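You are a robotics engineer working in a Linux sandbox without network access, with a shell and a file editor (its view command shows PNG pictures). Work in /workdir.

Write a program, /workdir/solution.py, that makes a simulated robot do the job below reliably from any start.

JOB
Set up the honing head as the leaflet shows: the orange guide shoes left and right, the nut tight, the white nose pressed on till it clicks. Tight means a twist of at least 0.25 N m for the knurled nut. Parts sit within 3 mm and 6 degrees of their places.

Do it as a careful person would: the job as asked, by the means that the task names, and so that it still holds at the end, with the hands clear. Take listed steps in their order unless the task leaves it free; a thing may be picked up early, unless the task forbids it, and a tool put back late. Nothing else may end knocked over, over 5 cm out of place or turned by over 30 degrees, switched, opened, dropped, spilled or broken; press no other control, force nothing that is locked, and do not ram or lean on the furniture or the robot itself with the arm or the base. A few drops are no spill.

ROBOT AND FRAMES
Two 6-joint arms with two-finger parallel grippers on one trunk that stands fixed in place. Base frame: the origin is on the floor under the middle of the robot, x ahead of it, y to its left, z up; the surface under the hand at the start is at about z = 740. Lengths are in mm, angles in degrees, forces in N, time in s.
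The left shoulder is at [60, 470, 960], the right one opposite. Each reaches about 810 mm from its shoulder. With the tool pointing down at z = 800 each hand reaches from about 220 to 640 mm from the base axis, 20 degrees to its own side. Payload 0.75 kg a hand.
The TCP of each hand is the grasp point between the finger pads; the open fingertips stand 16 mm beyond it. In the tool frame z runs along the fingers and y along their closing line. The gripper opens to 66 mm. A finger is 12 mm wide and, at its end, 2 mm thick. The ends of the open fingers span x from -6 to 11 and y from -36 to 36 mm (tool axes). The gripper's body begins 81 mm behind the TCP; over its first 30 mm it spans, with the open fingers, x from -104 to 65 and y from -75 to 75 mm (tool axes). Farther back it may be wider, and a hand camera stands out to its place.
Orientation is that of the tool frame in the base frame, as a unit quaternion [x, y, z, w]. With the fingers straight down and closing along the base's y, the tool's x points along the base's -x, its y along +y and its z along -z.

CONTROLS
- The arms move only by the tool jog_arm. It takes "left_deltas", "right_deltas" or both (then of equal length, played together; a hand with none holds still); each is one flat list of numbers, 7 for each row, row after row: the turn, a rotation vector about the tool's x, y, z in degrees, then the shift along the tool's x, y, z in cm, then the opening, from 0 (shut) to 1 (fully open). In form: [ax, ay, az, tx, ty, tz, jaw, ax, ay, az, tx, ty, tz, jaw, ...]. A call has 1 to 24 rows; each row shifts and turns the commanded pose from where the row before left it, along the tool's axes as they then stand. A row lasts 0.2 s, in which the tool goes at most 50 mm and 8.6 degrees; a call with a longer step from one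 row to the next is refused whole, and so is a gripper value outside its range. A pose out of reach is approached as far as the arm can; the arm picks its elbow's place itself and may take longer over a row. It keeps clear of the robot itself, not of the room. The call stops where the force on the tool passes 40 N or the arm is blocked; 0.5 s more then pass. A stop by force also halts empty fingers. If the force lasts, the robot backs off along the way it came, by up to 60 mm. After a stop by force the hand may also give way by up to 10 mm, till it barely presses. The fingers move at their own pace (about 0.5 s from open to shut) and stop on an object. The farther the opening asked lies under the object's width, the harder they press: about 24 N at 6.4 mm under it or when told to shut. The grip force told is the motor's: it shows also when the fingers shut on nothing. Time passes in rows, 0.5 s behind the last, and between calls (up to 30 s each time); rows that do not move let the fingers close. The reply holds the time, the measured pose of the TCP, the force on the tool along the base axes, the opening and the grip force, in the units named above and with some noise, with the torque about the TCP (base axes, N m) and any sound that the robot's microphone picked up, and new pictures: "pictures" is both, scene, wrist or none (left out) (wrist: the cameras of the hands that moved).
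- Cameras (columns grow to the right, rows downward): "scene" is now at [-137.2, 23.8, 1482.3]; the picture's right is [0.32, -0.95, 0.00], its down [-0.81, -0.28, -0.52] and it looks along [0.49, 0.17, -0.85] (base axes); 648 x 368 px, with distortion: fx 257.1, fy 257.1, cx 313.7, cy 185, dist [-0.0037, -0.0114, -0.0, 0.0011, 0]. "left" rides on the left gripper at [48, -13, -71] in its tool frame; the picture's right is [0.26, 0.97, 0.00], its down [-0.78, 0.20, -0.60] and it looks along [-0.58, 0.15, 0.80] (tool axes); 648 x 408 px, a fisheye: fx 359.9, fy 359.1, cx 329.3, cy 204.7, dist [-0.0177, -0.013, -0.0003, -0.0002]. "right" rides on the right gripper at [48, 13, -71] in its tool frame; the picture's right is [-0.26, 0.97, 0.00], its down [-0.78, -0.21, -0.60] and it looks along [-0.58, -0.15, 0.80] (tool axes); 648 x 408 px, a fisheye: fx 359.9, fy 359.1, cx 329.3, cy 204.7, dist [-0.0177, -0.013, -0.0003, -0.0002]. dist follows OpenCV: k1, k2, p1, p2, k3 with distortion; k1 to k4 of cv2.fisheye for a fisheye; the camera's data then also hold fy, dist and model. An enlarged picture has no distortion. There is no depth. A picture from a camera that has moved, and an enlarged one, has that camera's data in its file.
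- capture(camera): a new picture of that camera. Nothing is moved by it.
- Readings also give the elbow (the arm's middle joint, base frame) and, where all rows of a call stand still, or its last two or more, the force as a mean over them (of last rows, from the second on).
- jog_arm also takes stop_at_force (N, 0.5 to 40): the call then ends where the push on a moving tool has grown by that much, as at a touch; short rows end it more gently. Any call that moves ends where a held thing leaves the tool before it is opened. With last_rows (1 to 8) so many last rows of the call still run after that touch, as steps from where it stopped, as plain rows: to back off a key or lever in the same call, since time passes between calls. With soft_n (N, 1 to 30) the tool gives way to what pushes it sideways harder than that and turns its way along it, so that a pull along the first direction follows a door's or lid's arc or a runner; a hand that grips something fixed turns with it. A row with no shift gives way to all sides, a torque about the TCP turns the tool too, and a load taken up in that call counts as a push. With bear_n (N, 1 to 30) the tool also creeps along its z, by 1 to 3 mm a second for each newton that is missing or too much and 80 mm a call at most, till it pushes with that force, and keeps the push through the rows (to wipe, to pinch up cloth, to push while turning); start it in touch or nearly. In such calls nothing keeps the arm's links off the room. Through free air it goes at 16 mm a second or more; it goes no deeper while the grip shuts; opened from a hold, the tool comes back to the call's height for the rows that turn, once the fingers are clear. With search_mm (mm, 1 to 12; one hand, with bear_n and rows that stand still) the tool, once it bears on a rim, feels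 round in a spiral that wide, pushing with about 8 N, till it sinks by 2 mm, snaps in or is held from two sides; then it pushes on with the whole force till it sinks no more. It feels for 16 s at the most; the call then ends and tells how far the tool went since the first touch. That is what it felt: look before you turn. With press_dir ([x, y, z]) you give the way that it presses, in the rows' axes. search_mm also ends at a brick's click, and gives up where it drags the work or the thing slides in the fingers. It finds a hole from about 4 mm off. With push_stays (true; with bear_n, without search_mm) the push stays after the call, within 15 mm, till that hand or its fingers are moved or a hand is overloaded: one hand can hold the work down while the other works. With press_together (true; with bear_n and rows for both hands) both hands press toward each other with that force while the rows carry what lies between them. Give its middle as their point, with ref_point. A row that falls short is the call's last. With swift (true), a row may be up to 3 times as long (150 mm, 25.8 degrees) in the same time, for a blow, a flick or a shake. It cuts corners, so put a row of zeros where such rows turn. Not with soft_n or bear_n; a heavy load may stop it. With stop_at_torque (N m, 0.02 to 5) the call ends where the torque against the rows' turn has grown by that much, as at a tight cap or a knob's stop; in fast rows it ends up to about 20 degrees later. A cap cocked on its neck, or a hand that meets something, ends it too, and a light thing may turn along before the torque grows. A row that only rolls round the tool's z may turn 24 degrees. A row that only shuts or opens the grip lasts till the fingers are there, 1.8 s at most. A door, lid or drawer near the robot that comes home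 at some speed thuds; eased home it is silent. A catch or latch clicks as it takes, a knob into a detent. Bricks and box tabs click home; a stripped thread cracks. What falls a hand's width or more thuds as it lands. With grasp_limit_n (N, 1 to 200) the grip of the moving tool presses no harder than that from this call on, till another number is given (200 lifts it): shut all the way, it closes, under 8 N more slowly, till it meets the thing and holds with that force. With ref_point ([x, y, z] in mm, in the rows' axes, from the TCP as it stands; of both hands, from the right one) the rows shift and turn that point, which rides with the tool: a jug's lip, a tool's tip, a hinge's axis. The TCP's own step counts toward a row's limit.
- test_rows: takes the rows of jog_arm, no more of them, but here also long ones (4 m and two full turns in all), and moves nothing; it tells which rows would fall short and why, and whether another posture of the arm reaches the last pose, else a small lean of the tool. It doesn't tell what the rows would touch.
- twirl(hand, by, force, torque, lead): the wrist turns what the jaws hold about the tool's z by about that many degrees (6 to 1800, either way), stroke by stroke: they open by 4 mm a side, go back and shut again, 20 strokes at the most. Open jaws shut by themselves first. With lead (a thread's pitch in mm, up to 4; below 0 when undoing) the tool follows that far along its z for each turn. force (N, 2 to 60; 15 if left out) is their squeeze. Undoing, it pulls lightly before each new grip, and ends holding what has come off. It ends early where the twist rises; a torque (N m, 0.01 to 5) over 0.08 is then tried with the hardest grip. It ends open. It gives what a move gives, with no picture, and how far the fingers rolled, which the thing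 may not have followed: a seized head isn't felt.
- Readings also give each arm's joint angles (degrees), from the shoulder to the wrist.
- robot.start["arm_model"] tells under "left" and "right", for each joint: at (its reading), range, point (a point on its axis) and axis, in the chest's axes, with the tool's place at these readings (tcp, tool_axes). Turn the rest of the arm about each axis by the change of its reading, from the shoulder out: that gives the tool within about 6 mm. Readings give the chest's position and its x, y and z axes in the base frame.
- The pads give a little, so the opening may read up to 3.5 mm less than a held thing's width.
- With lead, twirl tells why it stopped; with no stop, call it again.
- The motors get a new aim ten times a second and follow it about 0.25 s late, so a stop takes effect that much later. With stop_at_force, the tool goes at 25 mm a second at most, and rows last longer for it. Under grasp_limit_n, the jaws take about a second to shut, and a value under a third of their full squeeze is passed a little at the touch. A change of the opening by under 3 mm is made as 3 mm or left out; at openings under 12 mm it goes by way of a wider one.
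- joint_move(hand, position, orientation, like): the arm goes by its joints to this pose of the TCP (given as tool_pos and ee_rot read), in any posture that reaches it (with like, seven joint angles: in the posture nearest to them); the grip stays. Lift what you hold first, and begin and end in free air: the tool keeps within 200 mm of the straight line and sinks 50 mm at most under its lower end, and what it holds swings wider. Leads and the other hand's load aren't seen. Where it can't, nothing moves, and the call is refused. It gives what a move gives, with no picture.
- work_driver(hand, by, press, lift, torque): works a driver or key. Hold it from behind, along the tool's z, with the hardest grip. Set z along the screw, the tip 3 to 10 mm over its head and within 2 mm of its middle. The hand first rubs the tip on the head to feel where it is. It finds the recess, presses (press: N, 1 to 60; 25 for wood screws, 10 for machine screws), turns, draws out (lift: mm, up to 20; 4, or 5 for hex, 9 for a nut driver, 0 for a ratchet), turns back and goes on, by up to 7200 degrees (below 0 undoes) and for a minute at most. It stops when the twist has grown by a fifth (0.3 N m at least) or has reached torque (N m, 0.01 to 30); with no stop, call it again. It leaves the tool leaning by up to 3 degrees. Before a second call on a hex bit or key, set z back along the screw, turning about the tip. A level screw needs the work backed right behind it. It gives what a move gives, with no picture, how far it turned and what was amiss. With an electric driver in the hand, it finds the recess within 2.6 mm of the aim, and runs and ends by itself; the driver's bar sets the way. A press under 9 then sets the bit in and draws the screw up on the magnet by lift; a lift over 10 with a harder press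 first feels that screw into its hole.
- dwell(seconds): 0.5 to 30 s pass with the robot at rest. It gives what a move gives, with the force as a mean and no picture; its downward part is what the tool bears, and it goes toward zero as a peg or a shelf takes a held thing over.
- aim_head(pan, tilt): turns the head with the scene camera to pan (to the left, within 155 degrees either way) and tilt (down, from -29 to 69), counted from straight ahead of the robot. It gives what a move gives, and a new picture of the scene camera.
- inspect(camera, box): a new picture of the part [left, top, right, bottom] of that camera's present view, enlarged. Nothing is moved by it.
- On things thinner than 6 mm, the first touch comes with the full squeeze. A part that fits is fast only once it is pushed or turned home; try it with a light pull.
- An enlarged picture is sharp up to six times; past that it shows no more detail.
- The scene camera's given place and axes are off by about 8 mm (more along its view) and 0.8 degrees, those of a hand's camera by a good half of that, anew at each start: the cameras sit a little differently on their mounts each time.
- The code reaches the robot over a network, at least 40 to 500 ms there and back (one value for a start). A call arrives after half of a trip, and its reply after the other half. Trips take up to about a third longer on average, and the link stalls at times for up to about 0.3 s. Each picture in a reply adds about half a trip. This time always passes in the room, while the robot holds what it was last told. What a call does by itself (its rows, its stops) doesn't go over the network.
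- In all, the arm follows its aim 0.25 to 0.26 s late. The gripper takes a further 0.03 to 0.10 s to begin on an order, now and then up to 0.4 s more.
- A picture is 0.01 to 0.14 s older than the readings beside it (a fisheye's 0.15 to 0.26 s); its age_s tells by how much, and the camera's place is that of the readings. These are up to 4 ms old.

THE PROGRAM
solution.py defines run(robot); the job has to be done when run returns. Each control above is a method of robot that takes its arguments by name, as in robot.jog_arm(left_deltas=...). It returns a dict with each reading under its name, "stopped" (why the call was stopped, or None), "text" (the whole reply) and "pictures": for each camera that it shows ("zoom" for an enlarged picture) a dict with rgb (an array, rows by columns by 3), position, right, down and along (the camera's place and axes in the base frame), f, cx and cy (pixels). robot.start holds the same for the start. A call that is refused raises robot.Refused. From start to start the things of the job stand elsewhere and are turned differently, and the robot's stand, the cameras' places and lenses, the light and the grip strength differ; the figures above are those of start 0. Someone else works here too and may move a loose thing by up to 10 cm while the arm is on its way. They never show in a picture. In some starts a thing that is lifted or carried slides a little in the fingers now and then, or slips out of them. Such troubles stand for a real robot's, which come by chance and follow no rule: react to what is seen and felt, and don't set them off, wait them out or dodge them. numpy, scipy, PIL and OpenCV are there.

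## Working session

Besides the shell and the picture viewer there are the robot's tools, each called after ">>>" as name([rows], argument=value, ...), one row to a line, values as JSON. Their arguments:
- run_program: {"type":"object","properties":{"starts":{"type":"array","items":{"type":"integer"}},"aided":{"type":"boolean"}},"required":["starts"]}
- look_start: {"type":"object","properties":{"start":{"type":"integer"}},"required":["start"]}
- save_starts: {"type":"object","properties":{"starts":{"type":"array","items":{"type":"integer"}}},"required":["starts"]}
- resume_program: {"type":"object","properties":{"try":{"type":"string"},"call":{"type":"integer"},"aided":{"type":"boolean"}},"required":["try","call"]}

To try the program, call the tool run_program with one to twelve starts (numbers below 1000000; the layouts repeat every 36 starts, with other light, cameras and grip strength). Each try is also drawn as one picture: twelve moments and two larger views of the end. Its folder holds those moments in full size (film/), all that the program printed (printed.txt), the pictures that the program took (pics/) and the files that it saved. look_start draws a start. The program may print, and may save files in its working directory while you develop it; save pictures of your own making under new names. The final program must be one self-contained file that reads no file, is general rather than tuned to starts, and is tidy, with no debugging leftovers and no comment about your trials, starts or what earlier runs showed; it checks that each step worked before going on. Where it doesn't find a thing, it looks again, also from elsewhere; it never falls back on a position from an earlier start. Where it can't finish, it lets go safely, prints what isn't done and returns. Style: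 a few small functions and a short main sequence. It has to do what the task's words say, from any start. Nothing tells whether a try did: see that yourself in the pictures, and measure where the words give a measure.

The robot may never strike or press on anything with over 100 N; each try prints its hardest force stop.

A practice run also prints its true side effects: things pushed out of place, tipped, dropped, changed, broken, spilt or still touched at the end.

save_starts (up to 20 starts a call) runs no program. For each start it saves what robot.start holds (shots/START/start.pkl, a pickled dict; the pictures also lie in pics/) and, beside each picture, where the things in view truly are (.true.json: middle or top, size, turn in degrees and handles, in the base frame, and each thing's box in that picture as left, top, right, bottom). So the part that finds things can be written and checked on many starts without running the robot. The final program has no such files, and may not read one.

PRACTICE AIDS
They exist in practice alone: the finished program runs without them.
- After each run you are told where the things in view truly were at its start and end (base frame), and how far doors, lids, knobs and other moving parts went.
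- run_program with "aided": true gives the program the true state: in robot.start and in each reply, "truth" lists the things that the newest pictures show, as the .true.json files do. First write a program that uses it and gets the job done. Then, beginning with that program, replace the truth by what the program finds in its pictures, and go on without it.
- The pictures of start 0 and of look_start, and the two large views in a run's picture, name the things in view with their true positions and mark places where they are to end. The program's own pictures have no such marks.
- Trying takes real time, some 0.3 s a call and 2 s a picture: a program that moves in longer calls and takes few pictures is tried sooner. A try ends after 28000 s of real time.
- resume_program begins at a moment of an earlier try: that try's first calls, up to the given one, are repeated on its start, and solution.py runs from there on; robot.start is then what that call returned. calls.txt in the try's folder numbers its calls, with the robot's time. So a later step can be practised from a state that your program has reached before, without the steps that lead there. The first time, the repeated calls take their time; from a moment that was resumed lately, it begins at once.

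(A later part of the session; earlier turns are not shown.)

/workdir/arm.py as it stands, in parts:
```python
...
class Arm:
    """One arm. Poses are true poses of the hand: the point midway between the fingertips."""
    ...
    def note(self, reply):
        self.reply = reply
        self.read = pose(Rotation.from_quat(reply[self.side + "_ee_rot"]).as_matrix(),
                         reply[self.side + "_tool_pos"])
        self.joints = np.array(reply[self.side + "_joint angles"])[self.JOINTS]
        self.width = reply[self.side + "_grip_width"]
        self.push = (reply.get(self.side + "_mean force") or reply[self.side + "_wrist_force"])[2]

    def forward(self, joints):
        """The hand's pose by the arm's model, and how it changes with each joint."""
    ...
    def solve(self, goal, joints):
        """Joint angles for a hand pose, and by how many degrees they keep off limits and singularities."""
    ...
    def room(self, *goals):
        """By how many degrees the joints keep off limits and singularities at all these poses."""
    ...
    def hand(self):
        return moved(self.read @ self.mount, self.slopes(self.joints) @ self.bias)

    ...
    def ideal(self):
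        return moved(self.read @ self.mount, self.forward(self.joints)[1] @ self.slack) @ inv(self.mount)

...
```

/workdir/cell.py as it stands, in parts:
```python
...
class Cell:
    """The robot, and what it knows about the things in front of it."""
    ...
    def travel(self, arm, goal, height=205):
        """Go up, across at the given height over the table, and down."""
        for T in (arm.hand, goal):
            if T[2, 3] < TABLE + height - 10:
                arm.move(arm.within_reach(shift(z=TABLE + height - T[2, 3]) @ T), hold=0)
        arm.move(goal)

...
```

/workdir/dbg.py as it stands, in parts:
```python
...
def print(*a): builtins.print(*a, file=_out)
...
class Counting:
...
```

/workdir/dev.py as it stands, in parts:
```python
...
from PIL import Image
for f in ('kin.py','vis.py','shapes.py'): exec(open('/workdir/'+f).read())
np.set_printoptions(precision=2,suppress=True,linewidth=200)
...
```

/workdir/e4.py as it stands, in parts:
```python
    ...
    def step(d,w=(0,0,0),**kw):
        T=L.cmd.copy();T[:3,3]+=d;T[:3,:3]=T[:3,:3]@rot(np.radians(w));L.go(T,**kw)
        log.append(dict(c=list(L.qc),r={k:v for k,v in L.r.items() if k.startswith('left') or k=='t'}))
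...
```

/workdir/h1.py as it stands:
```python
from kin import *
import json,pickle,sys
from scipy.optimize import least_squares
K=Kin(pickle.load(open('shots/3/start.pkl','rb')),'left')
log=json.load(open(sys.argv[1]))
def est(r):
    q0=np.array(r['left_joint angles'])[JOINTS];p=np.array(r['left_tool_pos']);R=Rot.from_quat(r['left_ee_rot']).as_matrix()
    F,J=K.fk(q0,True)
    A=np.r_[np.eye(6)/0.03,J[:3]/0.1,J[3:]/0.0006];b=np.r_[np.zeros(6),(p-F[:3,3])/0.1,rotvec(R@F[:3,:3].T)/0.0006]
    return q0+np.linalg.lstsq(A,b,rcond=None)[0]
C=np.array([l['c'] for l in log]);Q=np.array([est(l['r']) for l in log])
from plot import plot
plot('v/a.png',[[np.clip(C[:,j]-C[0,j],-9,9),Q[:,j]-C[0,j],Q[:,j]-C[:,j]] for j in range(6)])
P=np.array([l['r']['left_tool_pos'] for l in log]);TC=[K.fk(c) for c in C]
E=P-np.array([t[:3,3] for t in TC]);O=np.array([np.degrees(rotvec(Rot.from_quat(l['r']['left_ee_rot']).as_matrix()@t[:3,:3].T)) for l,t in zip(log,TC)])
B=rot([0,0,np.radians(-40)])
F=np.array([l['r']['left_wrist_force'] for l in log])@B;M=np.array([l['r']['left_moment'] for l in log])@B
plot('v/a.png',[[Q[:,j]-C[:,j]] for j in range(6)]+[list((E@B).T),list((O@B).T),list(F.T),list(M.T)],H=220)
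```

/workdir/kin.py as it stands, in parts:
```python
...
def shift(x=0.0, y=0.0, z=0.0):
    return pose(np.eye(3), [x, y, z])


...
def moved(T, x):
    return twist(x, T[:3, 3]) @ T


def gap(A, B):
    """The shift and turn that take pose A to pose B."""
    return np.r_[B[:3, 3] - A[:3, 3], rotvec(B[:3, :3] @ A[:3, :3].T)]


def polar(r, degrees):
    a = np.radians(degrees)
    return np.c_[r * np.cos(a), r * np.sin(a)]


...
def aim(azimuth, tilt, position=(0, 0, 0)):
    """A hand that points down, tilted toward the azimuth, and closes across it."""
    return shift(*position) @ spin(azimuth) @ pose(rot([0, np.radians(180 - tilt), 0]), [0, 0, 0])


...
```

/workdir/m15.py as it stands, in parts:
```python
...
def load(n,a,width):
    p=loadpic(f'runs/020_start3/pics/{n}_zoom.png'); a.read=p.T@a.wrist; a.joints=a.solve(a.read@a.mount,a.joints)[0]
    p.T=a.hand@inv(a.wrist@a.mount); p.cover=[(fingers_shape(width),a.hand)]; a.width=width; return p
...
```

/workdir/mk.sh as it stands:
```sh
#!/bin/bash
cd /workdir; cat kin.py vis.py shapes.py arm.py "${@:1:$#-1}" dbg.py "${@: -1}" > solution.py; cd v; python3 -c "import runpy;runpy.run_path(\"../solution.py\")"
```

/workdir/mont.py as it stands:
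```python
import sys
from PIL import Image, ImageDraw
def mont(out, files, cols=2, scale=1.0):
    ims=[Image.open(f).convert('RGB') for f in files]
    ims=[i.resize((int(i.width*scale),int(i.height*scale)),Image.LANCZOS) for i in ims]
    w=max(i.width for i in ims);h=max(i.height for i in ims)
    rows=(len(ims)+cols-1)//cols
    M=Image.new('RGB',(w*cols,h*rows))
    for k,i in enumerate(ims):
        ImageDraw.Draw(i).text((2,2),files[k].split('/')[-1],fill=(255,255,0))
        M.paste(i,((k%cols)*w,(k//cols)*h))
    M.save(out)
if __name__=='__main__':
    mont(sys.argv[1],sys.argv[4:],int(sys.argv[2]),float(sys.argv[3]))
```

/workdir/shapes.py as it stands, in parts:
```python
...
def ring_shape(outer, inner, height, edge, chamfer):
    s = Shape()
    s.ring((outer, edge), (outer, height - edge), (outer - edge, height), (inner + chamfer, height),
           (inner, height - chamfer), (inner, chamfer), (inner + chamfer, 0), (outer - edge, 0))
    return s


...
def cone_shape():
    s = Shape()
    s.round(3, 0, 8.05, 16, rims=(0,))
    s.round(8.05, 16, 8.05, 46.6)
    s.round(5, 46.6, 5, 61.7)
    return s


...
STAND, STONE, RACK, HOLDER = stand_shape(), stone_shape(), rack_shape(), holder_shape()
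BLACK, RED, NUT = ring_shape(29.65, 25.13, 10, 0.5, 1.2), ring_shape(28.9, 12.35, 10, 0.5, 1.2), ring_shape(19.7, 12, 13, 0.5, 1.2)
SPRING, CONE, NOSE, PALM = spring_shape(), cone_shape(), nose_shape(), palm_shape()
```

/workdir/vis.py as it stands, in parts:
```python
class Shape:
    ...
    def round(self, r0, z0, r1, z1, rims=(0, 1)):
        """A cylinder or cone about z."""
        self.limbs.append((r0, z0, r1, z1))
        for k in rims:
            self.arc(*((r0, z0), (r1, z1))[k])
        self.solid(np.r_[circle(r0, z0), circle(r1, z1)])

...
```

View /workdir/start0/pics/000_scene.png

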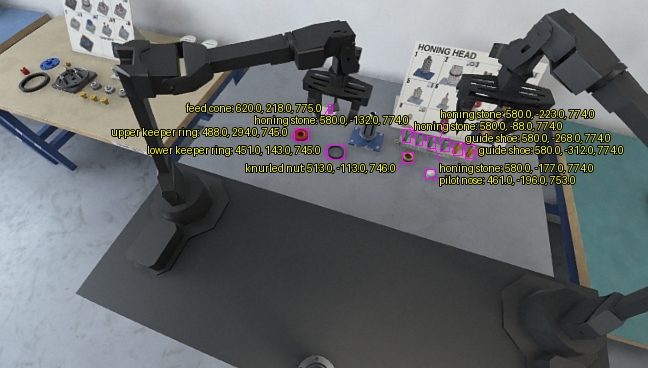

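```bash
cd /workdir && python3 - <<'E'
s=open('shapes.py').read()
s=s.replace("""    s.round(3, 0, 8.05, 16, rims=(0,))
    s.round(8.05, 16, 8.05, 46.6)
    s.round(5, 46.6, 5, 61.7)
""","""    s.round(4.96, 0, 7.94, 11.84, rims=(0,))
    for lower, upper in (((7.94, 11.84), (7.94, 45.63)), ((7.94, 45.63), (7.44, 46.13)),
                         ((4.95, 46.13), (4.95, 60.5)), ((4.95, 60.5), (3.96, 61.5))):
        s.round(*lower, *upper, rims=(1,))
""")
s=s.replace("BLACK, RED, NUT = ring_shape(29.65, 25.13, 10, 0.5, 1.2), ring_shape(28.9, 12.35, 10, 0.5, 1.2), ring_shape(19.7, 12, 13, 0.5, 1.2)",
"BLACK, RED = ring_shape(29.65, 25.13, 10, 0.5, 1.2), ring_shape(28.73, 12.14, 9.94, 0.48, 1.49)\nNUT = ring_shape(19.72, 12.06, 12.92, 0.28, 1.18)")
open('shapes.py','w').write(s)
E
grep -n "" runs/022_start3/log.txt | sed -n '1,400p' | grep -v "^[0-9]*:    [lr] #" | cut -c1-170 | head -230
```

```text
1:seat grip spring 0.0 30.0
6:  L1 HOLDER s=0.83 r=22 d=[-1.54 -3.05 -3.06] w=[-0.22  0.21 -0.62] 0.2s
7:  L2 SPRING s=0.60 r=8 d=[-0.27  0.32  1.32] w=[ 0.25 -0.09 -0.01] 0.3s
9:  L3 SPRING s=0.60 r=6 d=[-0.02 -0.08  0.91] w=[-0.06  0.08  0.  ] 0.3s
11:  settle l True calls 0 #361 miss [0.76 0.74 1.22] [-0.3 -0.2 -0.1] q [ 16.  45.  76.  24.  37. -47.]
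15:  lower l True calls 3 #364 miss [ 0.14 -0.6  -0.28] [-0.  -0.1  0. ] push 0.69
16:  L4 SPRING s=0.59 r=4 d=[-0.57  0.15  0.14] w=[-0.08 -0.04 -0.03] 0.3s
17:  settle l True calls 0 #365 miss [-0.93  0.02 -0.14] [-0.1 -0.2  0.1] q [ 15.  45.  76.  25.  37. -49.]
19:gripped spring 13.7 33.1 [ 0.93 -0.02 38.14]
26:  L5 SPRING s=0.60 r=6 d=[ 1.53 -0.58  1.21] w=[-0.49 -1.07  0.97] 0.4s
27:held [-0.58  0.58 36.91] [ 0.66  1.27 -1.05] 13.7
31:vantage -10.0 59.426925181809025 [ 478.62  -70.83 1005.92]
34:  L6 STAND s=0.79 r=7 d=[-1.19  0.88 -0.56] w=[-0.07  0.07  0.  ] 0.2s
35:CHECKPOINT hover7 call 379 t 
36:  L7 STAND s=0.80 r=3 d=[ 0.08  0.   -0.01] w=[0.03 0.05 0.  ] 0.2s
37:  L8 STAND s=0.83 r=21 d=[1.41 3.41 2.89] w=[-0.21  0.    0.27] 0.2s
38:  L9 SPRING s=0.64 r=4 d=[-0.52  2.9  -0.05] w=[-1.03 -0.06  0.09] 0.2s
39:    single [ 3.73  3.46 93.14] [-1.08  0.2   8.09]
40:  L10 SPRING s=0.71 r=4 d=[ 0.15 -0.16 -0.23] w=[0.16 0.32 0.05] 0.2s
41:    single [ 4.15  1.16 92.94] [0.13 0.49 8.05]
42:  L11 SPRING s=0.64 r=4 d=[-1.68  1.02  1.19] w=[-0.33 -0.33 -1.22] 0.6s
43:    joint  [ 2.72  2.01 94.37] [-0.4  -0.12  6.78]
45:  L12 STAND s=0.79 r=3 d=[ 0.06  0.09 -0.04] w=[-0.03  0.01 -0.01] 0.2s
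46:  L13 STAND s=0.80 r=3 d=[-0.12 -0.06 -0.18] w=[ 0.04  0.01 -0.01] 0.2s
47:  L14 SPRING s=0.67 r=4 d=[ 1.17  1.68 -1.24] w=[ 0.24 -0.39  0.03] 0.2s
48:    single [ 1.86  0.01 80.  ] [ 0.27 -0.7   5.8 ]
49:  L15 SPRING s=0.73 r=4 d=[ 1.62 -1.08 -1.34] w=[0.38 0.49 0.07] 0.2s
50:    single [ 1.75 -2.66 79.91] [0.46 0.18 5.84]
51:  L16 SPRING s=0.65 r=4 d=[-0.07 -0.01  0.21] w=[ 0.11 -0.73  0.69] 0.5s
52:    joint  [ 0.82 -1.76 81.45] [ 0.13 -1.03  6.45]
55:  lower l True calls 2 #386 miss [ 0.63 -0.25  4.57] [-1.   0.6  1.9] push -0.29
64:  settle l False calls 8 #394 miss [0.87 1.69 0.08] [-1.5  0.2  2.1] q [41. 46. 48. -1. 61. -0.]
69:  lower l True calls 4 #398 miss [-0.62  0.29  0.51] [-1.3  0.5  2. ] push 1.47
70:depth 103.0
77:  lower l True calls 6 #404 miss [0.27 0.85 1.7 ] [-1.2  0.5  1.9] push 0.75
83:CHECKPOINT done7 call 411 t 
84:seat grip feed cone 0.0 30.0
89:  L17 HOLDER s=0.90 r=19 d=[-0.64 -2.94 -2.34] w=[ 0.3   0.22 -0.21] 0.2s
90:  L18 CONE s=0.78 r=8 d=[-0.68  0.84  1.3 ] w=[-0.38 -0.58 -0.  ] 0.2s
92:  L19 CONE s=0.75 r=6 d=[-0.8   0.03  0.35] w=[-0.23 -0.24 -0.  ] 0.2s
94:  settle l True calls 0 #420 miss [ 0.03  0.25 -1.24] [-0.3  0.2 -0.1] q [ 20.  45.  72.  20.  38. -40.]
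99:  lower l True calls 4 #424 miss [ 1.53 -1.61  1.37] [-0.1  0.4 -0.1] push 0.71
100:  L20 CONE s=0.71 r=4 d=[-0.11  0.24 -0.38] w=[0.05 0.06 0.  ] 0.2s
102:  settle l True calls 1 #426 miss [ 0.36 -0.28  0.6 ] [-0.   0.8 -0.2] q [ 20.  46.  73.  21.  36. -41.]
104:gripped feed cone 8.9 32.7 [-0.37  0.29 51.4 ]
112:  L21 CONE s=0.60 r=6 d=[ 0.4  -0.37  0.19] w=[ 3.13  2.75 10.6 ] 0.2s
113:held [-0.68  0.71 51.17] [ -3.06  -3.55 -10.42] 8.9
116:vantage -10.75 44.42692518180903 [ 452.5   -50.37 1005.92]
119:  L22 STAND s=0.80 r=6 d=[-0.55  2.29 -0.25] w=[-0.17 -0.23 -0.19] 0.2s
120:CHECKPOINT hover8 call 440 t 
121:  L23 STAND s=0.80 r=3 d=[-0.09 -0.1  -0.17] w=[-0.06  0.1  -0.01] 0.2s
122:  L24 STAND s=0.83 r=20 d=[1.35 2.71 2.92] w=[0.03 0.38 0.3 ] 0.2s
123:  L25 CONE s=0.56 r=4 d=[ 1.11  2.59 -1.15] w=[-7.79  0.    0.18] 0.1s
124:    single [ -3.14 -10.19  58.47] [-6.99  0.35 14.14]
125:  L26 CONE s=0.65 r=4 d=[ 0.66 -0.44 -0.46] w=[ 0.2   0.67 -0.  ] 0.1s
126:    single [-4.21 -6.1  58.72] [ 1.04  0.04 13.94]
127:  L27 CONE s=0.49 r=4 d=[-0.4   1.08  0.38] w=[-4.08 -2.22 -0.14] 0.3s
128:    joint  [-2.69 -8.4  59.77] [-3.57 -2.31 13.83]
130:  L28 STAND s=0.80 r=3 d=[0.03 0.02 0.  ] w=[-0.    0.03 -0.05] 0.2s
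131:  L29 STAND s=0.81 r=3 d=[-0.02 -0.31 -0.54] w=[ 0.04 -0.09  0.09] 0.2s
132:  L30 CONE s=0.60 r=4 d=[ 1.13  1.43 -1.71] w=[-4.98  2.83  0.03] 0.1s
133:    single [ 3.37  2.17 51.46] [-4.65  3.26 12.49]
134:  L31 CONE s=0.62 r=4 d=[ 0.53 -1.19 -0.77] w=[4.24 2.22 0.08] 0.1s
135:    single [ 3.3   7.69 52.41] [ 4.47  1.66 12.52]
136:  L32 CONE s=0.51 r=4 d=[-0.59 -0.18 -0.06] w=[ 0.66 -1.6  -0.02] 0.3s
137:    joint  [ 5.57  5.54 52.97] [ 0.49 -1.77 12.44]
142:  lower l True calls 4 #449 miss [ 1.35 -0.09  0.85] [-1.2  1.3  2.3] push -0.17
147:  settle l True calls 4 #453 miss [1.36 0.98 0.4 ] [-1.   1.4  2.5] q [41. 43. 51. -1. 58. -4.]
151:  lower l True calls 3 #456 miss [2.12 0.05 2.18] [-1.   1.5  2.5] push 0.67
152:depth 91.0
172:  lower l False calls 19 #475 miss [ 0.99 -0.34 -4.32] [1.4 4.3 1.7] push 11.27
180:CHECKPOINT done8 call 484 t 
181:seat grip red ring 0.0 30.0
186:  L33 RED s=0.86 r=25 d=[ 0.48 -0.03  1.05] w=[ 0.06 -0.59  0.  ] 0.4s
188:  L34 RED s=0.82 r=6 d=[-0.25 -0.41 -0.1 ] w=[-0.03 -0.09 -0.  ] 0.3s
191:  settle l True calls 1 #493 miss [-0.79 -0.61  0.03] [-0.   0.5 -0. ] q [  22.   33.  109.   50.   38. -110.]
196:  lower l True calls 4 #497 miss [-0.    0.71 -0.19] [ 0.1  0.4 -0.2] push 3.25
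197:  L35 RED s=0.83 r=4 d=[-0.57  0.11 -0.17] w=[0.08 0.06 0.  ] 0.4s
200:  settle l True calls 2 #500 miss [ 0.4  -0.43 -0.04] [0.1 0.4 0.4] q [  22.   34.  109.   52.   38. -112.]
202:gripped red ring 55.2 33.0 [-0.39  0.43  4.54]
204:  L36 RED s=0.83 r=6 d=[-0.69  0.5  -0.24] w=[-0.11 -0.23 -0.  ] 0.4s
205:held [ 0.3  -0.08  4.77] [ 0.01 -0.14 -0.35] 55.2
209:vantage -9.70067410959858 59.426925181809025 [486.45 -57.58 986.22]
212:  L37 STAND s=0.77 r=7 d=[ 1.27 -1.58  0.14] w=[0.11 0.01 0.11] 0.2s
213:CHECKPOINT hover9 call 509 t 
214:  L38 STAND s=0.83 r=3 d=[-0.13 -0.11 -0.12] w=[ 0.04  0.06 -0.01] 0.2s
215:  L39 STAND s=0.80 r=3 d=[-0.6   0.23 -0.27] w=[-0.03 -0.08  0.01] 0.2s
216:  L40 RED s=0.85 r=4 d=[ 0.38  1.37 -0.65] w=[1.5  2.07 0.01] 0.2s
217:    single [ 3.52  1.59 74.16] [ 2.36  0.98 51.16]
218:  L41 RED s=0.85 r=4 d=[-0.12  0.14 -0.7 ] w=[1.33 1.8  0.  ] 0.2s
219:    single [ 3.04  0.36 74.1 ] [ 2.07  0.81 51.15]
220:  L42 RED s=0.75 r=4 d=[-0.45  0.54 -0.2 ] w=[ 1.16  2.03 -0.58] 0.5s
221:    joint  [ 2.69  0.74 74.6 ] [ 2.01  1.1  50.57]
223:  L43 STAND s=0.81 r=3 d=[0.03 0.03 0.02] w=[-0.01 -0.02  0.02] 0.2s
224:  L44 STAND s=0.81 r=3 d=[ 0.04  0.24 -0.02] w=[-0.07 -0.32 -0.04] 0.2s
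225:  L45 RED s=0.85 r=4 d=[ 0.55  0.87 -0.68] w=[ 0.13 -0.7  -0.01] 0.2s
226:    single [ 3.53 -0.32 50.32] [-0.46 -1.04 49.48]
227:  L46 RED s=0.85 r=4 d=[ 0.36 -0.4  -0.42] w=[-0.15 -0.65 -0.  ] 0.2s
228:    single [ 3.33 -1.62 50.58] [-0.7  -0.87 49.49]
229:  L47 RED s=0.83 r=4 d=[-0.14 -0.07 -0.02] w=[ 0.01 -0.6  -4.89] 0.5s
230:    joint  [ 2.86 -1.23 50.97] [-0.55 -0.88 44.6 ]
232:  L48 STAND s=0.80 r=3 d=[-0.08 -0.01 -0.04] w=[-0.07 -0.04  0.05] 0.2s
233:  L49 STAND s=0.85 r=3 d=[-0.12 -0.03 -0.33] w=[-0.18 -0.13 -0.13] 0.2s
234:  L50 RED s=0.26 r=4 d=[-1.2   4.08  4.13] w=[ 2.   -0.49 -0.07] 0.2s
235:    single [-0.66  1.89 38.98] [ 1.38 -1.65 45.2 ]
236:  L51 RED s=0.33 r=4 d=[ 0.33  0.04 -0.25] w=[-1.13 -1.07 -0.03] 0.2s
237:    single [ 0.92 -2.42 34.56] [-1.81 -0.96 45.25]
238:  L52 RED s=0.29 r=4 d=[ 0.83 -0.14 -0.17] w=[-1.46 -2.48 -0.01] 0.5s
239:    joint  [ 1.55 -2.63 34.63] [-2.68 -2.17 45.27]
240:  lower l False calls 0 #517 miss [ -1.27   2.49 -10.33] [1.6 3.  0.7] push 8.15
241:  settle l False calls 0 #517 miss [ -1.27   2.49 -10.53] [1.6 3.  0.7] q [41. 42. 60. -1. 47.  0.]
242:  lower l False calls 0 #517 miss [ -1.27   2.49 -17.33] [1.6 3.  0.7] push 8.15
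243:  L53 STAND s=0.81 r=3 d=[-0.02 -0.03 -0.02] w=[ 0.   -0.01 -0.01] 0.2s
244:  L54 STAND s=0.85 r=3 d=[-0.02 -0.07  0.03] w=[-0.02 -0.02 -0.04] 0.2s
245:  L55 RED s=0.26 r=4 d=[ 0.8   0.37 -0.58] w=[-1.63 -1.14 -0.06] 0.2s
246:    single [ 2.33 -2.43 33.67] [-4.61 -2.57 45.25]
247:  L56 RED s=0.33 r=4 d=[-2.01  0.54 -0.68] w=[-0.22 -0.76  0.03] 0.2s
248:    single [-0.52 -2.13 33.57] [-3.13 -2.78 45.32]
249:  L57 RED s=0.30 r=4 d=[ 0.47 -0.16 -0.14] w=[-1.92 -0.78 -0.08] 0.5s
250:    joint  [ 1.97 -2.98 34.11] [-4.75 -2.13 45.24]
252:  L58 STAND s=0.80 r=3 d=[-0.26 -0.14  0.1 ] w=[ 0.02 -0.07  0.01] 0.2s
253:  L59 STAND s=0.82 r=3 d=[ 0.29  0.01 -0.31] w=[0.04 0.01 0.12] 0.2s
254:  L60 RED s=0.30 r=4 d=[-0.33 -0.81 -0.76] w=[ 2.58 -0.1  -0.05] 0.2s
255:    single [-4.18 -2.63 23.3 ] [ 2.62 -0.61 43.87]
256:  L61 RED s=0.34 r=4 d=[-0.5   0.39 -0.48] w=[ 2.64 -0.13 -0.08] 0.2s
257:    single [-4.35 -1.43 23.57] [ 2.66 -0.66 43.84]
258:  L62 RED s=0.30 r=4 d=[ 0.11 -0.26 -1.33] w=[ 2.25 -0.3  -0.07] 0.5s
259:    joint  [-3.72 -2.11 22.73] [ 2.23 -0.67 43.86]
260:  lower l True calls 0 #522 miss [3.68 2.33 1.56] [-2.3 -0.3  3.7] push 3.14
269:  settle l False calls 8 #530 miss [-3.98 -3.37 -0.61] [-2.9 -0.9  3.9] q [40. 48. 50.  0. 58. -3.]
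272:  lower l False calls 2 #532 miss [-3.99 -2.54 -6.2 ] [-2.6 -0.5  3.5] push 5.57
273:  L63 STAND s=0.81 r=3 d=[-0.24  0.05 -0.05] w=[-0.   -0.03  0.03] 0.2s
274:  L64 STAND s=0.86 r=3 d=[-0.05 -0.18 -0.07] w=[-0.05 -0.02 -0.01] 0.2s
275:  L65 RED s=0.27 r=4 d=[-0.04 -1.05 -0.34] w=[-1.02  0.41 -0.  ] 0.2s
276:    single [ 4.44  1.63 23.27] [ 1.91  0.27 43.91]
277:  L66 RED s=0.34 r=4 d=[0.21 0.42 0.99] w=[-1.81  0.18  0.03] 0.2s
278:    single [ 4.71  3.01 24.61] [ 1.07  0.35 43.95]
279:  L67 RED s=0.29 r=4 d=[ 1.78 -0.6  -0.65] w=[-3.53 -0.39  0.01] 0.5s
280:    joint  [ 6.35  1.79 22.98] [-0.78  0.46 43.93]
282:  L68 STAND s=0.79 r=3 d=[-0.22  0.07 -0.04] w=[ 0.01 -0.05  0.  ] 0.2s
283:  L69 STAND s=0.81 r=3 d=[-0.38 -0.04  0.03] w=[-0.04 -0.02  0.04] 0.2s
284:  L70 RED s=0.31 r=4 d=[-2.69  2.65  2.08] w=[-2.01 -5.86  0.05] 0.2s
285:    single [-0.06  5.51 23.74] [-3.1  -4.95 42.83]
286:  L71 RED s=0.35 r=4 d=[-1.52  1.59 -0.79] w=[ 1.   -0.68  0.08] 0.2s
287:    single [ 0.45  4.84 20.58] [ 1.7  -1.14 42.85]
288:  L72 RED s=0.28 r=4 d=[-0.49  1.1  -1.84] w=[-0.12 -1.04  0.07] 0.5s
289:    joint  [ 1.53  4.21 19.56] [ 0.5  -1.06 42.85]
290:  lower l True calls 0 #537 miss [-1.4  -4.12  4.77] [-0.8  0.8  1.4] push -2.73
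296:  settle l True calls 5 #542 miss [0.41 0.17 0.62] [-0.6  1.3  1.8] q [41. 47. 50. -1. 58. -3.]
300:  lower l True calls 3 #545 miss [ 2.36 -1.43  0.3 ] [-0.9  1.   1.9] push -1.15
301:depth 112.4
308:  lower l False calls 6 #551 miss [-1.93 -1.02 -7.5 ] [0.3 2.8 1.2] push 14.07
318:CHECKPOINT done9 call 562 t 
319:seat grip nut 0.0 30.0
324:  L73 NUT s=0.71 r=25 d=[0.15 2.2  1.84] w=[ 0.34  0.39 -0.  ] 0.4s
326:  L74 NUT s=0.59 r=6 d=[-0.1  -0.39 -0.07] w=[ 0.08 -0.08 -0.  ] 0.4s
328:  settle l True calls 0 #570 miss [ 0.08  0.9  -0.43] [0.2 0.3 0. ] q [ 58.  46.  81. -33.  34.  59.]
332:  lower l True calls 3 #573 miss [-0.26 -0.55 -0.57] [0.7 0.8 0.4] push 2.84
333:  L75 NUT s=0.61 r=4 d=[ 0.15 -0.25 -0.44] w=[-0.15 -0.04  0.  ] 0.4s
334:  settle l True calls 0 #574 miss [-0.42 -0.31 -1.18] [0.5 0.7 0.5] q [ 58.  46.  82. -35.  32.  61.]
336:gripped nut 38.6 32.7 [0.45 0.26 6.18]
338:  L76 NUT s=0.61 r=6 d=[ 1.02 -0.09  1.32] w=[-0.08 -0.66 -0.03] 0.3s
339:held [-0.56  0.48  4.86] [-0.45  0.06 -0.47] 38.6
343:vantage -8.75 59.426925181809025 [486.45 -57.58 986.22]
346:  L77 STAND s=0.76 r=3 d=[ 0.25 -0.28  0.35] w=[ 0.07  0.12 -0.02] 0.2s
347:CHECKPOINT hover10 call 583 t 
348:  L78 STAND s=0.71 r=3 d=[-0.07 -0.05 -0.08] w=[-0.02  0.02 -0.09] 0.2s
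349:  L79 STAND s=0.71 r=6 d=[ 0.2  -1.42  0.35] w=[ 0.52  0.12 -0.13] 0.2s
350:  L80 NUT s=0.84 r=4 d=[ 0.76 -0.93 -1.13] w=[-0.06  0.2   0.01] 0.2s
351:    single [-2.88 -4.27 63.11] [-0.74  0.13 -8.81]
352:  L81 NUT s=0.83 r=4 d=[ 0.52 -0.39 -0.53] w=[-0.19 -0.02  0.02] 0.2s
353:    single [-3.1  -3.74 63.71] [-0.86 -0.11 -8.8 ]
354:  L82 NUT s=0.77 r=4 d=[ 0.94 -0.9  -1.07] w=[-0.09 -0.04  0.  ] 0.5s
355:    joint  [-2.67 -4.24 63.17] [-0.76 -0.12 -8.81]
```

```bash
cd /workdir && cat runs/022_start3/printed.txt | head -60; ls runs/022_start3 | grep -v "^L"; cat shots/3/pics/000_scene.true.json | head -c 3000
```

```text
calls.txt
ck_done7.pkl
ck_done8.pkl
ck_done9.pkl
ck_hover10.pkl
ck_hover7.pkl
ck_hover8.pkl
ck_hover9.pkl
film
film.png
log.txt
pics
printed.txt
solution.py
{"time_s": 0.0, "things": [{"name": "lower keeper ring", "centre": [546.0, 192.0, 745.0], "size": [60.0, 59.0, 10.0], "yaw": -122.0, "tilt": 0, "foot_top_z": [740.0, 750.0], "box": [297, 232, 312, 246]}, {"name": "honing stone", "centre": [580.0, -88.0, 774.0], "size": [19.0, 12.0, 60.0], "yaw": 180.0, "tilt": 0, "foot_top_z": [744.0, 804.0], "box": [376, 231, 382, 243]}, {"name": "honing stone", "centre": [580.0, -133.0, 774.0], "size": [19.0, 12.0, 60.0], "yaw": 180.0, "tilt": 0, "foot_top_z": [744.0, 804.0], "box": [388, 233, 394, 245]}, {"name": "honing stone", "centre": [580.0, -178.0, 774.0], "size": [19.0, 12.0, 60.0], "yaw": 180.0, "tilt": 0, "foot_top_z": [744.0, 804.0]}, {"name": "honing stone", "centre": [580.0, -223.0, 774.0], "size": [19.0, 12.0, 60.0], "yaw": 180.0, "tilt": 0, "foot_top_z": [744.0, 804.0], "box": [413, 237, 420, 249]}, {"name": "guide shoe", "centre": [580.0, -268.0, 774.0], "size": [19.0, 12.0, 60.0], "yaw": 180.0, "tilt": 0, "foot_top_z": [744.0, 804.0], "box":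 [426, 242, 433, 251]}, {"name": "guide shoe", "centre": [580.0, -313.0, 774.0], "size": [19.0, 12.0, 60.0], "yaw": 180.0, "tilt": 0, "foot_top_z": [744.0, 804.0]}, {"name": "return spring", "centre": [620.0, 262.0, 767.0], "size": [15.0, 15.0, 46.0], "yaw": -90.0, "tilt": 0, "foot_top_z": [744.0, 790.0]}, {"name": "feed cone", "centre": [620.0, 218.0, 775.0], "size": [16.0, 16.0, 62.0], "yaw": -90.0, "tilt": 0, "foot_top_z": [744.0, 806.0]}, {"name": "upper keeper ring", "centre": [423.0, 218.0, 745.0], "size": [58.0, 58.0, 10.0], "yaw": -77.0, "tilt": 0, "foot_top_z": [740.0, 750.0], "box": [280, 256, 297, 272]}, {"name": "knurled nut", "centre": [418.0, 13.0, 746.0], "size": [40.0, 40.0, 13.0], "yaw": -89.0, "tilt": 0, "foot_top_z": [740.0, 753.0], "box": [341, 269, 354, 281]}, {"name": "pilot nose", "centre": [420.0, -183.0, 753.0], "size": [26.0, 26.0, 26.0], "yaw": -93.0, "tilt": 0, "foot_top_z": [740.0, 766.0], "box": [402, 279, 412, 290]}]}
```

```bash
cd /workdir && python3 mont.py v/a.png 4 0.62 runs/022_start3/L047a.jpg runs/022_start3/L047b.jpg runs/022_start3/L052a.jpg runs/022_start3/L052b.jpg runs/022_start3/L072a.jpg runs/022_start3/L072b.jpg runs/022_start3/L082a.jpg runs/022_start3/L082b.jpg; ls runs/002_start1 runs/002_start1/pics | head -40; ls v | head -50
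```

```text
runs/002_start1:
pics

runs/002_start1/pics:
000_left.json
000_left.png
000_right.json
000_right.png
000_scene.json
000_scene.png
G.pkl
a.png
b.png
log.txt
log15.pkl
ringviews.pkl
x1.png
x2.png
```

View /workdir/v/a.png

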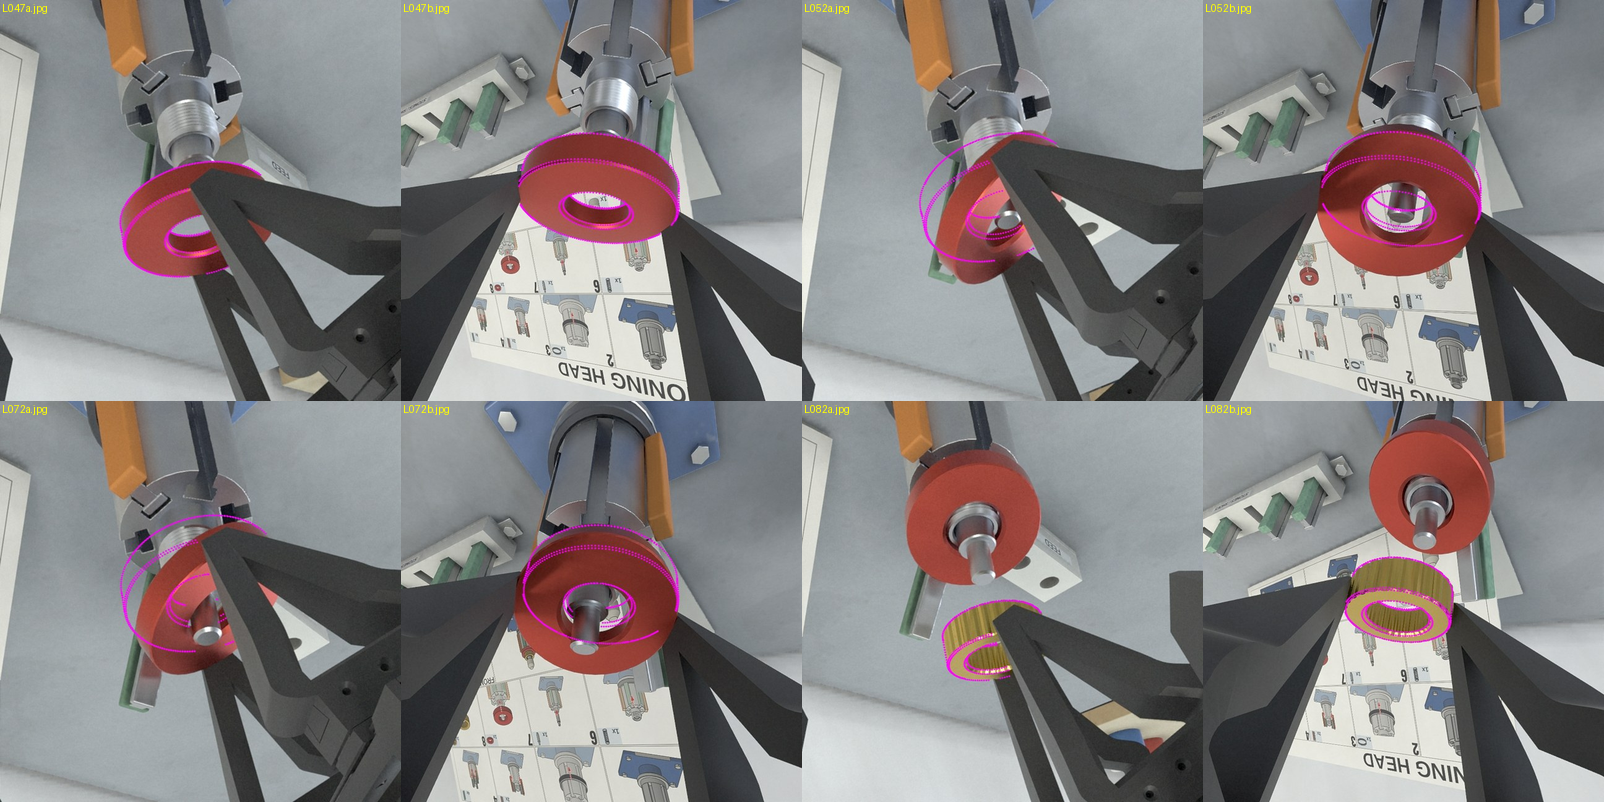

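```bash
cd /workdir && grep -l "stiff\|K *=" *.py | head; python3 - <<'E'
import pickle
d=pickle.load(open('v/log15.pkl','rb')); print(type(d),len(d), d[0].keys() if isinstance(d,list) else d.keys())
E
cat dry.py | head -60; tail -30 runs/022_start3/calls.txt | cut -c1-250
```

```text
base.py
e6.py
h1.py
i10.py
m9.py
<class 'list'> 271 dict_keys(['tag', 't', 'cmd', 'read', 'q', 'F', 'M', 'stopped', 'qm', 'qc', 'tau'])
import pickle,sys,runpy,numpy as np
st=pickle.load(open('shots/3/start.pkl','rb'))
g=runpy.run_path('solution.py')
class Fake:
    start=st
    def __getattr__(s,n): return lambda **k: st
A=g['Arm']
def note(s,r):
    s.r=r
    if hasattr(s,'cmd'): s.T=s.cmd.copy();s.q=np.round(s.qc)
    else: old(s,r)
old=A.note;A.note=note
g['run'](Fake())
556 764.4 s jog_arm
557 765.8 s jog_arm
558 767.1 s jog_arm
559 768.5 s jog_arm
560 770.1 s jog_arm
561 770.2 s inspect
562 770.3 s inspect
563 774.1 s jog_arm
564 775.5 s jog_arm
565 777.3 s jog_arm
566 779.3 s jog_arm
567 779.4 s inspect
568 781.3 s jog_arm
569 781.3 s inspect
570 783.0 s jog_arm
571 784.4 s jog_arm
572 785.8 s jog_arm
573 787.1 s jog_arm
574 787.2 s inspect
575 789.1 s jog_arm
576 791.9 s jog_arm
577 792.0 s inspect
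578 794.0 s jog_arm
579 795.4 s jog_arm
580 796.6 s jog_arm
581 800.2 s jog_arm
582 801.4 s jog_arm
583 801.5 s inspect
584 801.9 s inspect
585 802.2 s inspect
```

```bash
cd /workdir && cat > h2.py <<'E'
exec(open('dev.py').read()); exec(open('arm.py').read())
st=pickle.load(open('shots/0/start.pkl','rb'))
class R: start=st
A=Arm(R,'left'); A.mount=np.eye(4)
d=pickle.load(open('v/log15.pkl','rb'))
print({e['tag'] for e in d})
X=np.array([np.radians(e['qc']-e['qm']) for e in d]); Y=np.array([e['tau'] for e in d])
print(X.shape,Y.shape)
for j in range(6):
    k=np.polyfit(X[:,j],Y[:,j],1); print(j,k,np.std(Y[:,j]-np.polyval(k,X[:,j])),np.degrees(X[:,j].min()),np.degrees(X[:,j].max()),Y[:,j].min(),Y[:,j].max())
print(st['arm_model']['left'])
E
python3 h2.py; grep -n -i "stiff\|K *=" m9.py h1.py base.py | head -20
```

```text
{'j5', 'j0', 'j4', 'j3', 'rt', 'rest', 'j2', 'start', 'rj', 'j1'}
(271, 6) (271, 6)
0 [-47.87   1.19] 0.31396697334675927 0.9752452789362422 1.787738557433336 -0.8867200000000001 0.8270000000000008
1 [-26.89  -0.02] 0.8565624882733274 -1.501136442372733 0.833014679599856 -2.3174080802795394 2.10541382097267
2 [-62.17  -1.85] 1.4415086894911129 -3.031450848991753 -0.43709215082158437 -3.1963382688087107 3.8061449080795304
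3 [-2.6  -0.05] 0.10154424276420007 -1.3261428414577598 -0.3119217432339645 -0.31990279987948333 0.24864162747362012
4 [-33.53   1.15] 1.0207731734330268 0.5749429274426561 2.3343625087009343 -2.471529019391212 2.4723766734696686
5 [-6.76  0.2 ] 0.04388325869581466 0.8939657121722951 2.5644045087336536 -0.14718157589011147 0.1459298451316187
{'at': [51.28, 13.28, 0.0, 77.07, 0.06, 90.9, 50.99], 'range': [[-175.0, 175.0], [-104.0, 70.0], [0.0, 0.0], [2.0, 178.0], [-175.0, 175.0], [-105.0, 126.0], [-175.0, 175.0]], 'point': [[60.0, 470.0, -48.0], [60.0, 470.0, 0.0], [60.0, 470.0, 0.0], [139.3, 371.0, 278.3], [264.5, 215.0, 277.1], [327.0, 137.0, 276.5], [325.5, 138.7, 171.8]], 'axis': [[0.0, 0.0, -1.0], [0.7802, 0.6255, 0.0], [0.0, 0.0, 0.0], [0.7802, 0.6255, 0.0], [-0.6255, 0.7802, 0.006], [0.7802, 0.6255, -0.0011], [0.0144, -0.0162, 0.9998]], 'slides': [False, False, False, False, False, False, False], 'tcp': [324.2, 140.2, 76.8], 'tool_axes': [[-0.9999, 0.0042, 0.0137], [0.0044, 0.9999, 0.0162], [-0.0137, 0.0162, -0.9998]]}
m9.py:9:    K=Kin(st,side)
h1.py:4:K=Kin(pickle.load(open('shots/3/start.pkl','rb')),'left')
base.py:10:        s.robot=robot; s.side=side; s.jaw=1.0; s.K=Kin(robot.start,side)
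```

```bash
cd /workdir && cat > h3.py <<'E'
exec(open('dev.py').read()); exec(open('arm.py').read())
st=pickle.load(open('shots/0/start.pkl','rb'))
class R: start=st
A=Arm(R,'left')
for tilt in (25,30,35,40):
  for z in (128,):
    print(tilt,z,[ (az,int(A.room(aim(az,tilt,[550,50,740+z])))) for az in range(-130,51,10)])
q=np.array([41,43,51,-1,58,-4.]); T,J=A.forward(q)
tau=J.T@np.array([0,0,-39,0,0,0])/1000; print(tau)
out=np.r_[polar(1,-41)[0],0]; ax=np.cross([0,0,1],out)
for sg in (1,-1):
    dq=np.linalg.solve(J,np.r_[-41*out+[0,0,-86],sg*np.radians(11)*ax]); print(np.degrees(dq),tau/dq)
d=pickle.load(open('v/log15.pkl','rb'))
A.mount=np.eye(4)
Y=np.array([A.forward(np.array(e['q'])[A.JOINTS] if len(e['q'])==7 else e['q'])[1].T@np.r_[np.array(e['F'])/1000,e['M']] for e in d])
print(np.percentile(Y,[2,10,50,90,98],axis=0))
print((np.percentile(Y,97,axis=0)-np.percentile(Y,3,axis=0))/2/np.radians([0.27,0.91,0.53,0.11,0.18,0.34]))
E
python3 h3.py
```

```text
25 128 [(-130, -67), (-120, -51), (-110, -35), (-100, -20), (-90, 2), (-80, 14), (-70, 17), (-60, 20), (-50, 21), (-40, 21), (-30, 21), (-20, 20), (-10, 17), (0, 13), (10, 0), (20, -22), (30, -37), (40, -53), (50, -69)]
30 128 [(-130, -68), (-120, -49), (-110, -31), (-100, -64), (-90, 13), (-80, 18), (-70, 21), (-60, 24), (-50, 25), (-40, 25), (-30, 25), (-20, 23), (-10, 21), (0, 17), (10, 12), (20, -23), (30, -33), (40, -51), (50, -70)]
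35 128 [(-130, -69), (-120, -48), (-110, -26), (-100, 6), (-90, 16), (-80, 21), (-70, 24), (-60, 26), (-50, 28), (-40, 27), (-30, 28), (-20, 26), (-10, 24), (0, 20), (10, 15), (20, 2), (30, -29), (40, -50), (50, -71)]
40 128 [(-130, -70), (-120, -47), (-110, -23), (-100, 10), (-90, 17), (-80, 22), (-70, 26), (-60, 26), (-50, 20), (-40, 18), (-30, 21), (-20, 27), (-10, 26), (0, 22), (10, 17), (20, 8), (30, -25), (40, -49), (50, -73)]
[ 0.   25.13 15.45  0.14  3.78  0.01]
[ 0.    0.21 12.52 -0.02 -1.73  0.04] [   0.   6943.91   70.71 -417.09 -125.36   14.28]
[  0.   -20.65  57.81  -0.52 -48.15   0.99] [  0.   -69.71  15.32 -14.93  -4.5    0.51]
[[-0.67 -1.65 -2.43 -0.21 -1.93 -0.1 ]
 [-0.46 -1.14 -1.98 -0.14 -1.19 -0.08]
 [-0.01  0.02  0.2  -0.01  0.18 -0.01]
 [ 0.48  1.22  2.36  0.13  1.56  0.07]
 [ 0.66  1.77  3.03  0.21  2.23  0.1 ]]
[130.41 100.33 282.21  96.81 620.71  15.86]
```

```bash
cd /workdir && cat > e15.py <<'E'


def run(robot):
    robot = Counting(robot)
    cell = Cell(robot); L, R = cell.arms
    L.jaw = 0
    cell.travel(L, aim(-20, 30, [540, 420, 770]))
    L.lower(aim(-20, 30, [540, 420, 700]), 5)
    data = []
    cmd = [L.command]
    def go(x, **o):
        x = np.array(x, float); x[3:] = np.radians(x[3:])
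        A = cmd[0]; B = moved(A, x); step = gap(A, B)
        row = [*np.degrees(step[3:] @ A[:3, :3]), *step[:3] @ A[:3, :3] / 10, 0]
        r = robot.jog_arm(left_deltas=[float(v) for v in row] + [0] * 21, **o)
        L.note(r); cmd[0] = B
        data.append(dict(cmd=B, read=L.read, q=L.joints, F=r['left_wrist_force'], M=r['left_moment'], mF=r.get('left_mean force'), stopped=r['stopped']))
        print(x[:3], np.degrees(x[3:]), L.hand[:3, 3], gap(B, L.read)[:3], np.degrees(gap(B, L.read)[3:]), r['left_wrist_force'], r['left_moment'], r['stopped'])
    out = np.r_[polar(1, -10)[0], 0]; side = np.cross([0, 0, 1], out)
    for _ in range(6): go([*(-5 * out + [0, 0, -9]), 0, 0, 0])
    for axis in (out, side):
        for s in (1, 1, -1, -1, -1, -1, 1, 1): go([*(5 * s * axis), 0, 0, 0])
    for axis in (out, side, [0, 0, 1]):
        for s in (1, 1, -1, -1, -1, -1, 1, 1): go([0, 0, 0, *(2 * s * np.array(axis))])
    for _ in range(8): go([*(5 * out + [0, 0, 9]), 0, 0, 0])
    pickle.dump(data, open('stiff.pkl', 'wb'))
    L.command = L.ideal()
    L.lower(shift(z=-40) @ L.hand, 5)
    down = [float(v) for v in -L.read[2, :3]]
    for k, o in enumerate((dict(), dict(soft_n=3))):
        r = robot.jog_arm(left_deltas=[0] * 7 * 24, bear_n=25, press_dir=down, **o); L.note(r)
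        print(L.hand[:3, 3], r['text'])
        r = robot.dwell(seconds=1); L.note(r)
        print(L.hand[:3, 3], r['text'])
E
./mk.sh cell.py e15.py
```

```text
(no output)
```

>>> run_program(starts=[3,5])

```text
start 3: the program ran to its end; ended at 119 s after 79 calls; force stops 2, the hardest at 45 N; side effects: none; picture: runs/023_start3/film.png
truly, at the start (base frame, mm): lower keeper ring middle [546.0, 192.0, 745.0], turned -122.0 degrees; honing stone middle [580.0, -88.0, 774.0], turned 180.0 degrees; honing stone middle [580.0, -133.0, 774.0], turned 180.0 degrees; honing stone middle [580.0, -178.0, 774.0], turned 180.0 degrees; honing stone middle [580.0, -223.0, 774.0], turned 180.0 degrees; guide shoe middle [580.0, -268.0, 774.0], turned 180.0 degrees; guide shoe middle [580.0, -313.0, 774.0], turned 180.0 degrees; return spring middle [620.0, 262.0, 767.0], turned -90.0 degrees; feed cone middle [620.0, 218.0, 775.0], turned -90.0 degrees; upper keeper ring middle [423.0, 218.0, 745.0], turned -77.0 degrees; knurled nut middle [418.0, 13.0, 746.0], turned -89.0 degrees; pilot nose middle [420.0, -183.0, 753.0], turned -93.0 degrees
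truly, at the end (base frame, mm): lower keeper ring middle [546.0, 192.0, 745.0], turned -122.0 degrees; honing stone middle [580.0, -88.0, 774.0], turned 180.0 degrees; honing stone middle [580.0, -133.0, 774.0], turned 180.0 degrees; honing stone middle [580.0, -178.0, 774.0], turned 180.0 degrees; honing stone middle [580.0, -223.0, 774.0], turned 180.0 degrees; guide shoe middle [580.0, -268.0, 774.0], turned 180.0 degrees; guide shoe middle [580.0, -313.0, 774.0], turned 180.0 degrees; return spring middle [620.0, 262.0, 767.0], turned -90.0 degrees; feed cone middle [620.0, 218.0, 775.0], turned -90.0 degrees; upper keeper ring middle [423.0, 218.0, 745.0], turned -77.0 degrees; knurled nut middle [418.0, 13.0, 746.0], turned -89.0 degrees; pilot nose middle [420.0, -183.0, 753.0], turned -93.0 degrees

start 5: the program ran to its end; ended at 131 s after 89 calls; force stops 4, the hardest at 50 N; side effects: none; picture: runs/023_start5/film.png
truly, at the start (base frame, mm): lower keeper ring middle [363.0, 111.0, 745.0], turned -87.0 degrees; honing stone middle [580.0, -88.0, 774.0], turned -180.0 degrees; honing stone middle [580.0, -132.0, 774.0], turned -180.0 degrees; honing stone middle [580.0, -177.0, 774.0], turned -180.0 degrees; honing stone middle [580.0, -223.0, 774.0], turned -180.0 degrees; guide shoe middle [580.0, -268.0, 774.0], turned -180.0 degrees; guide shoe middle [580.0, -312.0, 774.0], turned -180.0 degrees; return spring middle [620.0, 262.0, 767.0], turned -90.0 degrees; feed cone middle [620.0, 218.0, 775.0], turned -90.0 degrees; upper keeper ring middle [523.0, 334.0, 745.0], turned -93.0 degrees; knurled nut middle [394.0, 22.0, 746.0], turned -96.0 degrees; pilot nose middle [530.0, -252.0, 753.0], turned -60.0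 degrees; leaflet middle [746.0, -118.0, 873.0], turned -78.0 degrees
truly, at the end (base frame, mm): lower keeper ring middle [363.0, 111.0, 745.0], turned -87.0 degrees; honing stone middle [580.0, -88.0, 774.0], turned -180.0 degrees; honing stone middle [580.0, -132.0, 774.0], turned -180.0 degrees; honing stone middle [580.0, -177.0, 774.0], turned -180.0 degrees; honing stone middle [580.0, -223.0, 774.0], turned -180.0 degrees; guide shoe middle [580.0, -268.0, 774.0], turned -180.0 degrees; guide shoe middle [580.0, -312.0, 774.0], turned -180.0 degrees; return spring middle [620.0, 262.0, 767.0], turned -90.0 degrees; feed cone middle [620.0, 218.0, 775.0], turned -90.0 degrees; upper keeper ring middle [547.0, 251.0, 745.0], turned -95.0 degrees; knurled nut middle [394.0, 22.0, 746.0], turned -96.0 degrees; pilot nose middle [530.0, -252.0, 753.0], turned -60.0 degrees; leaflet middle [746.0, -118.0, 873.0], turned -78.0 degrees
```

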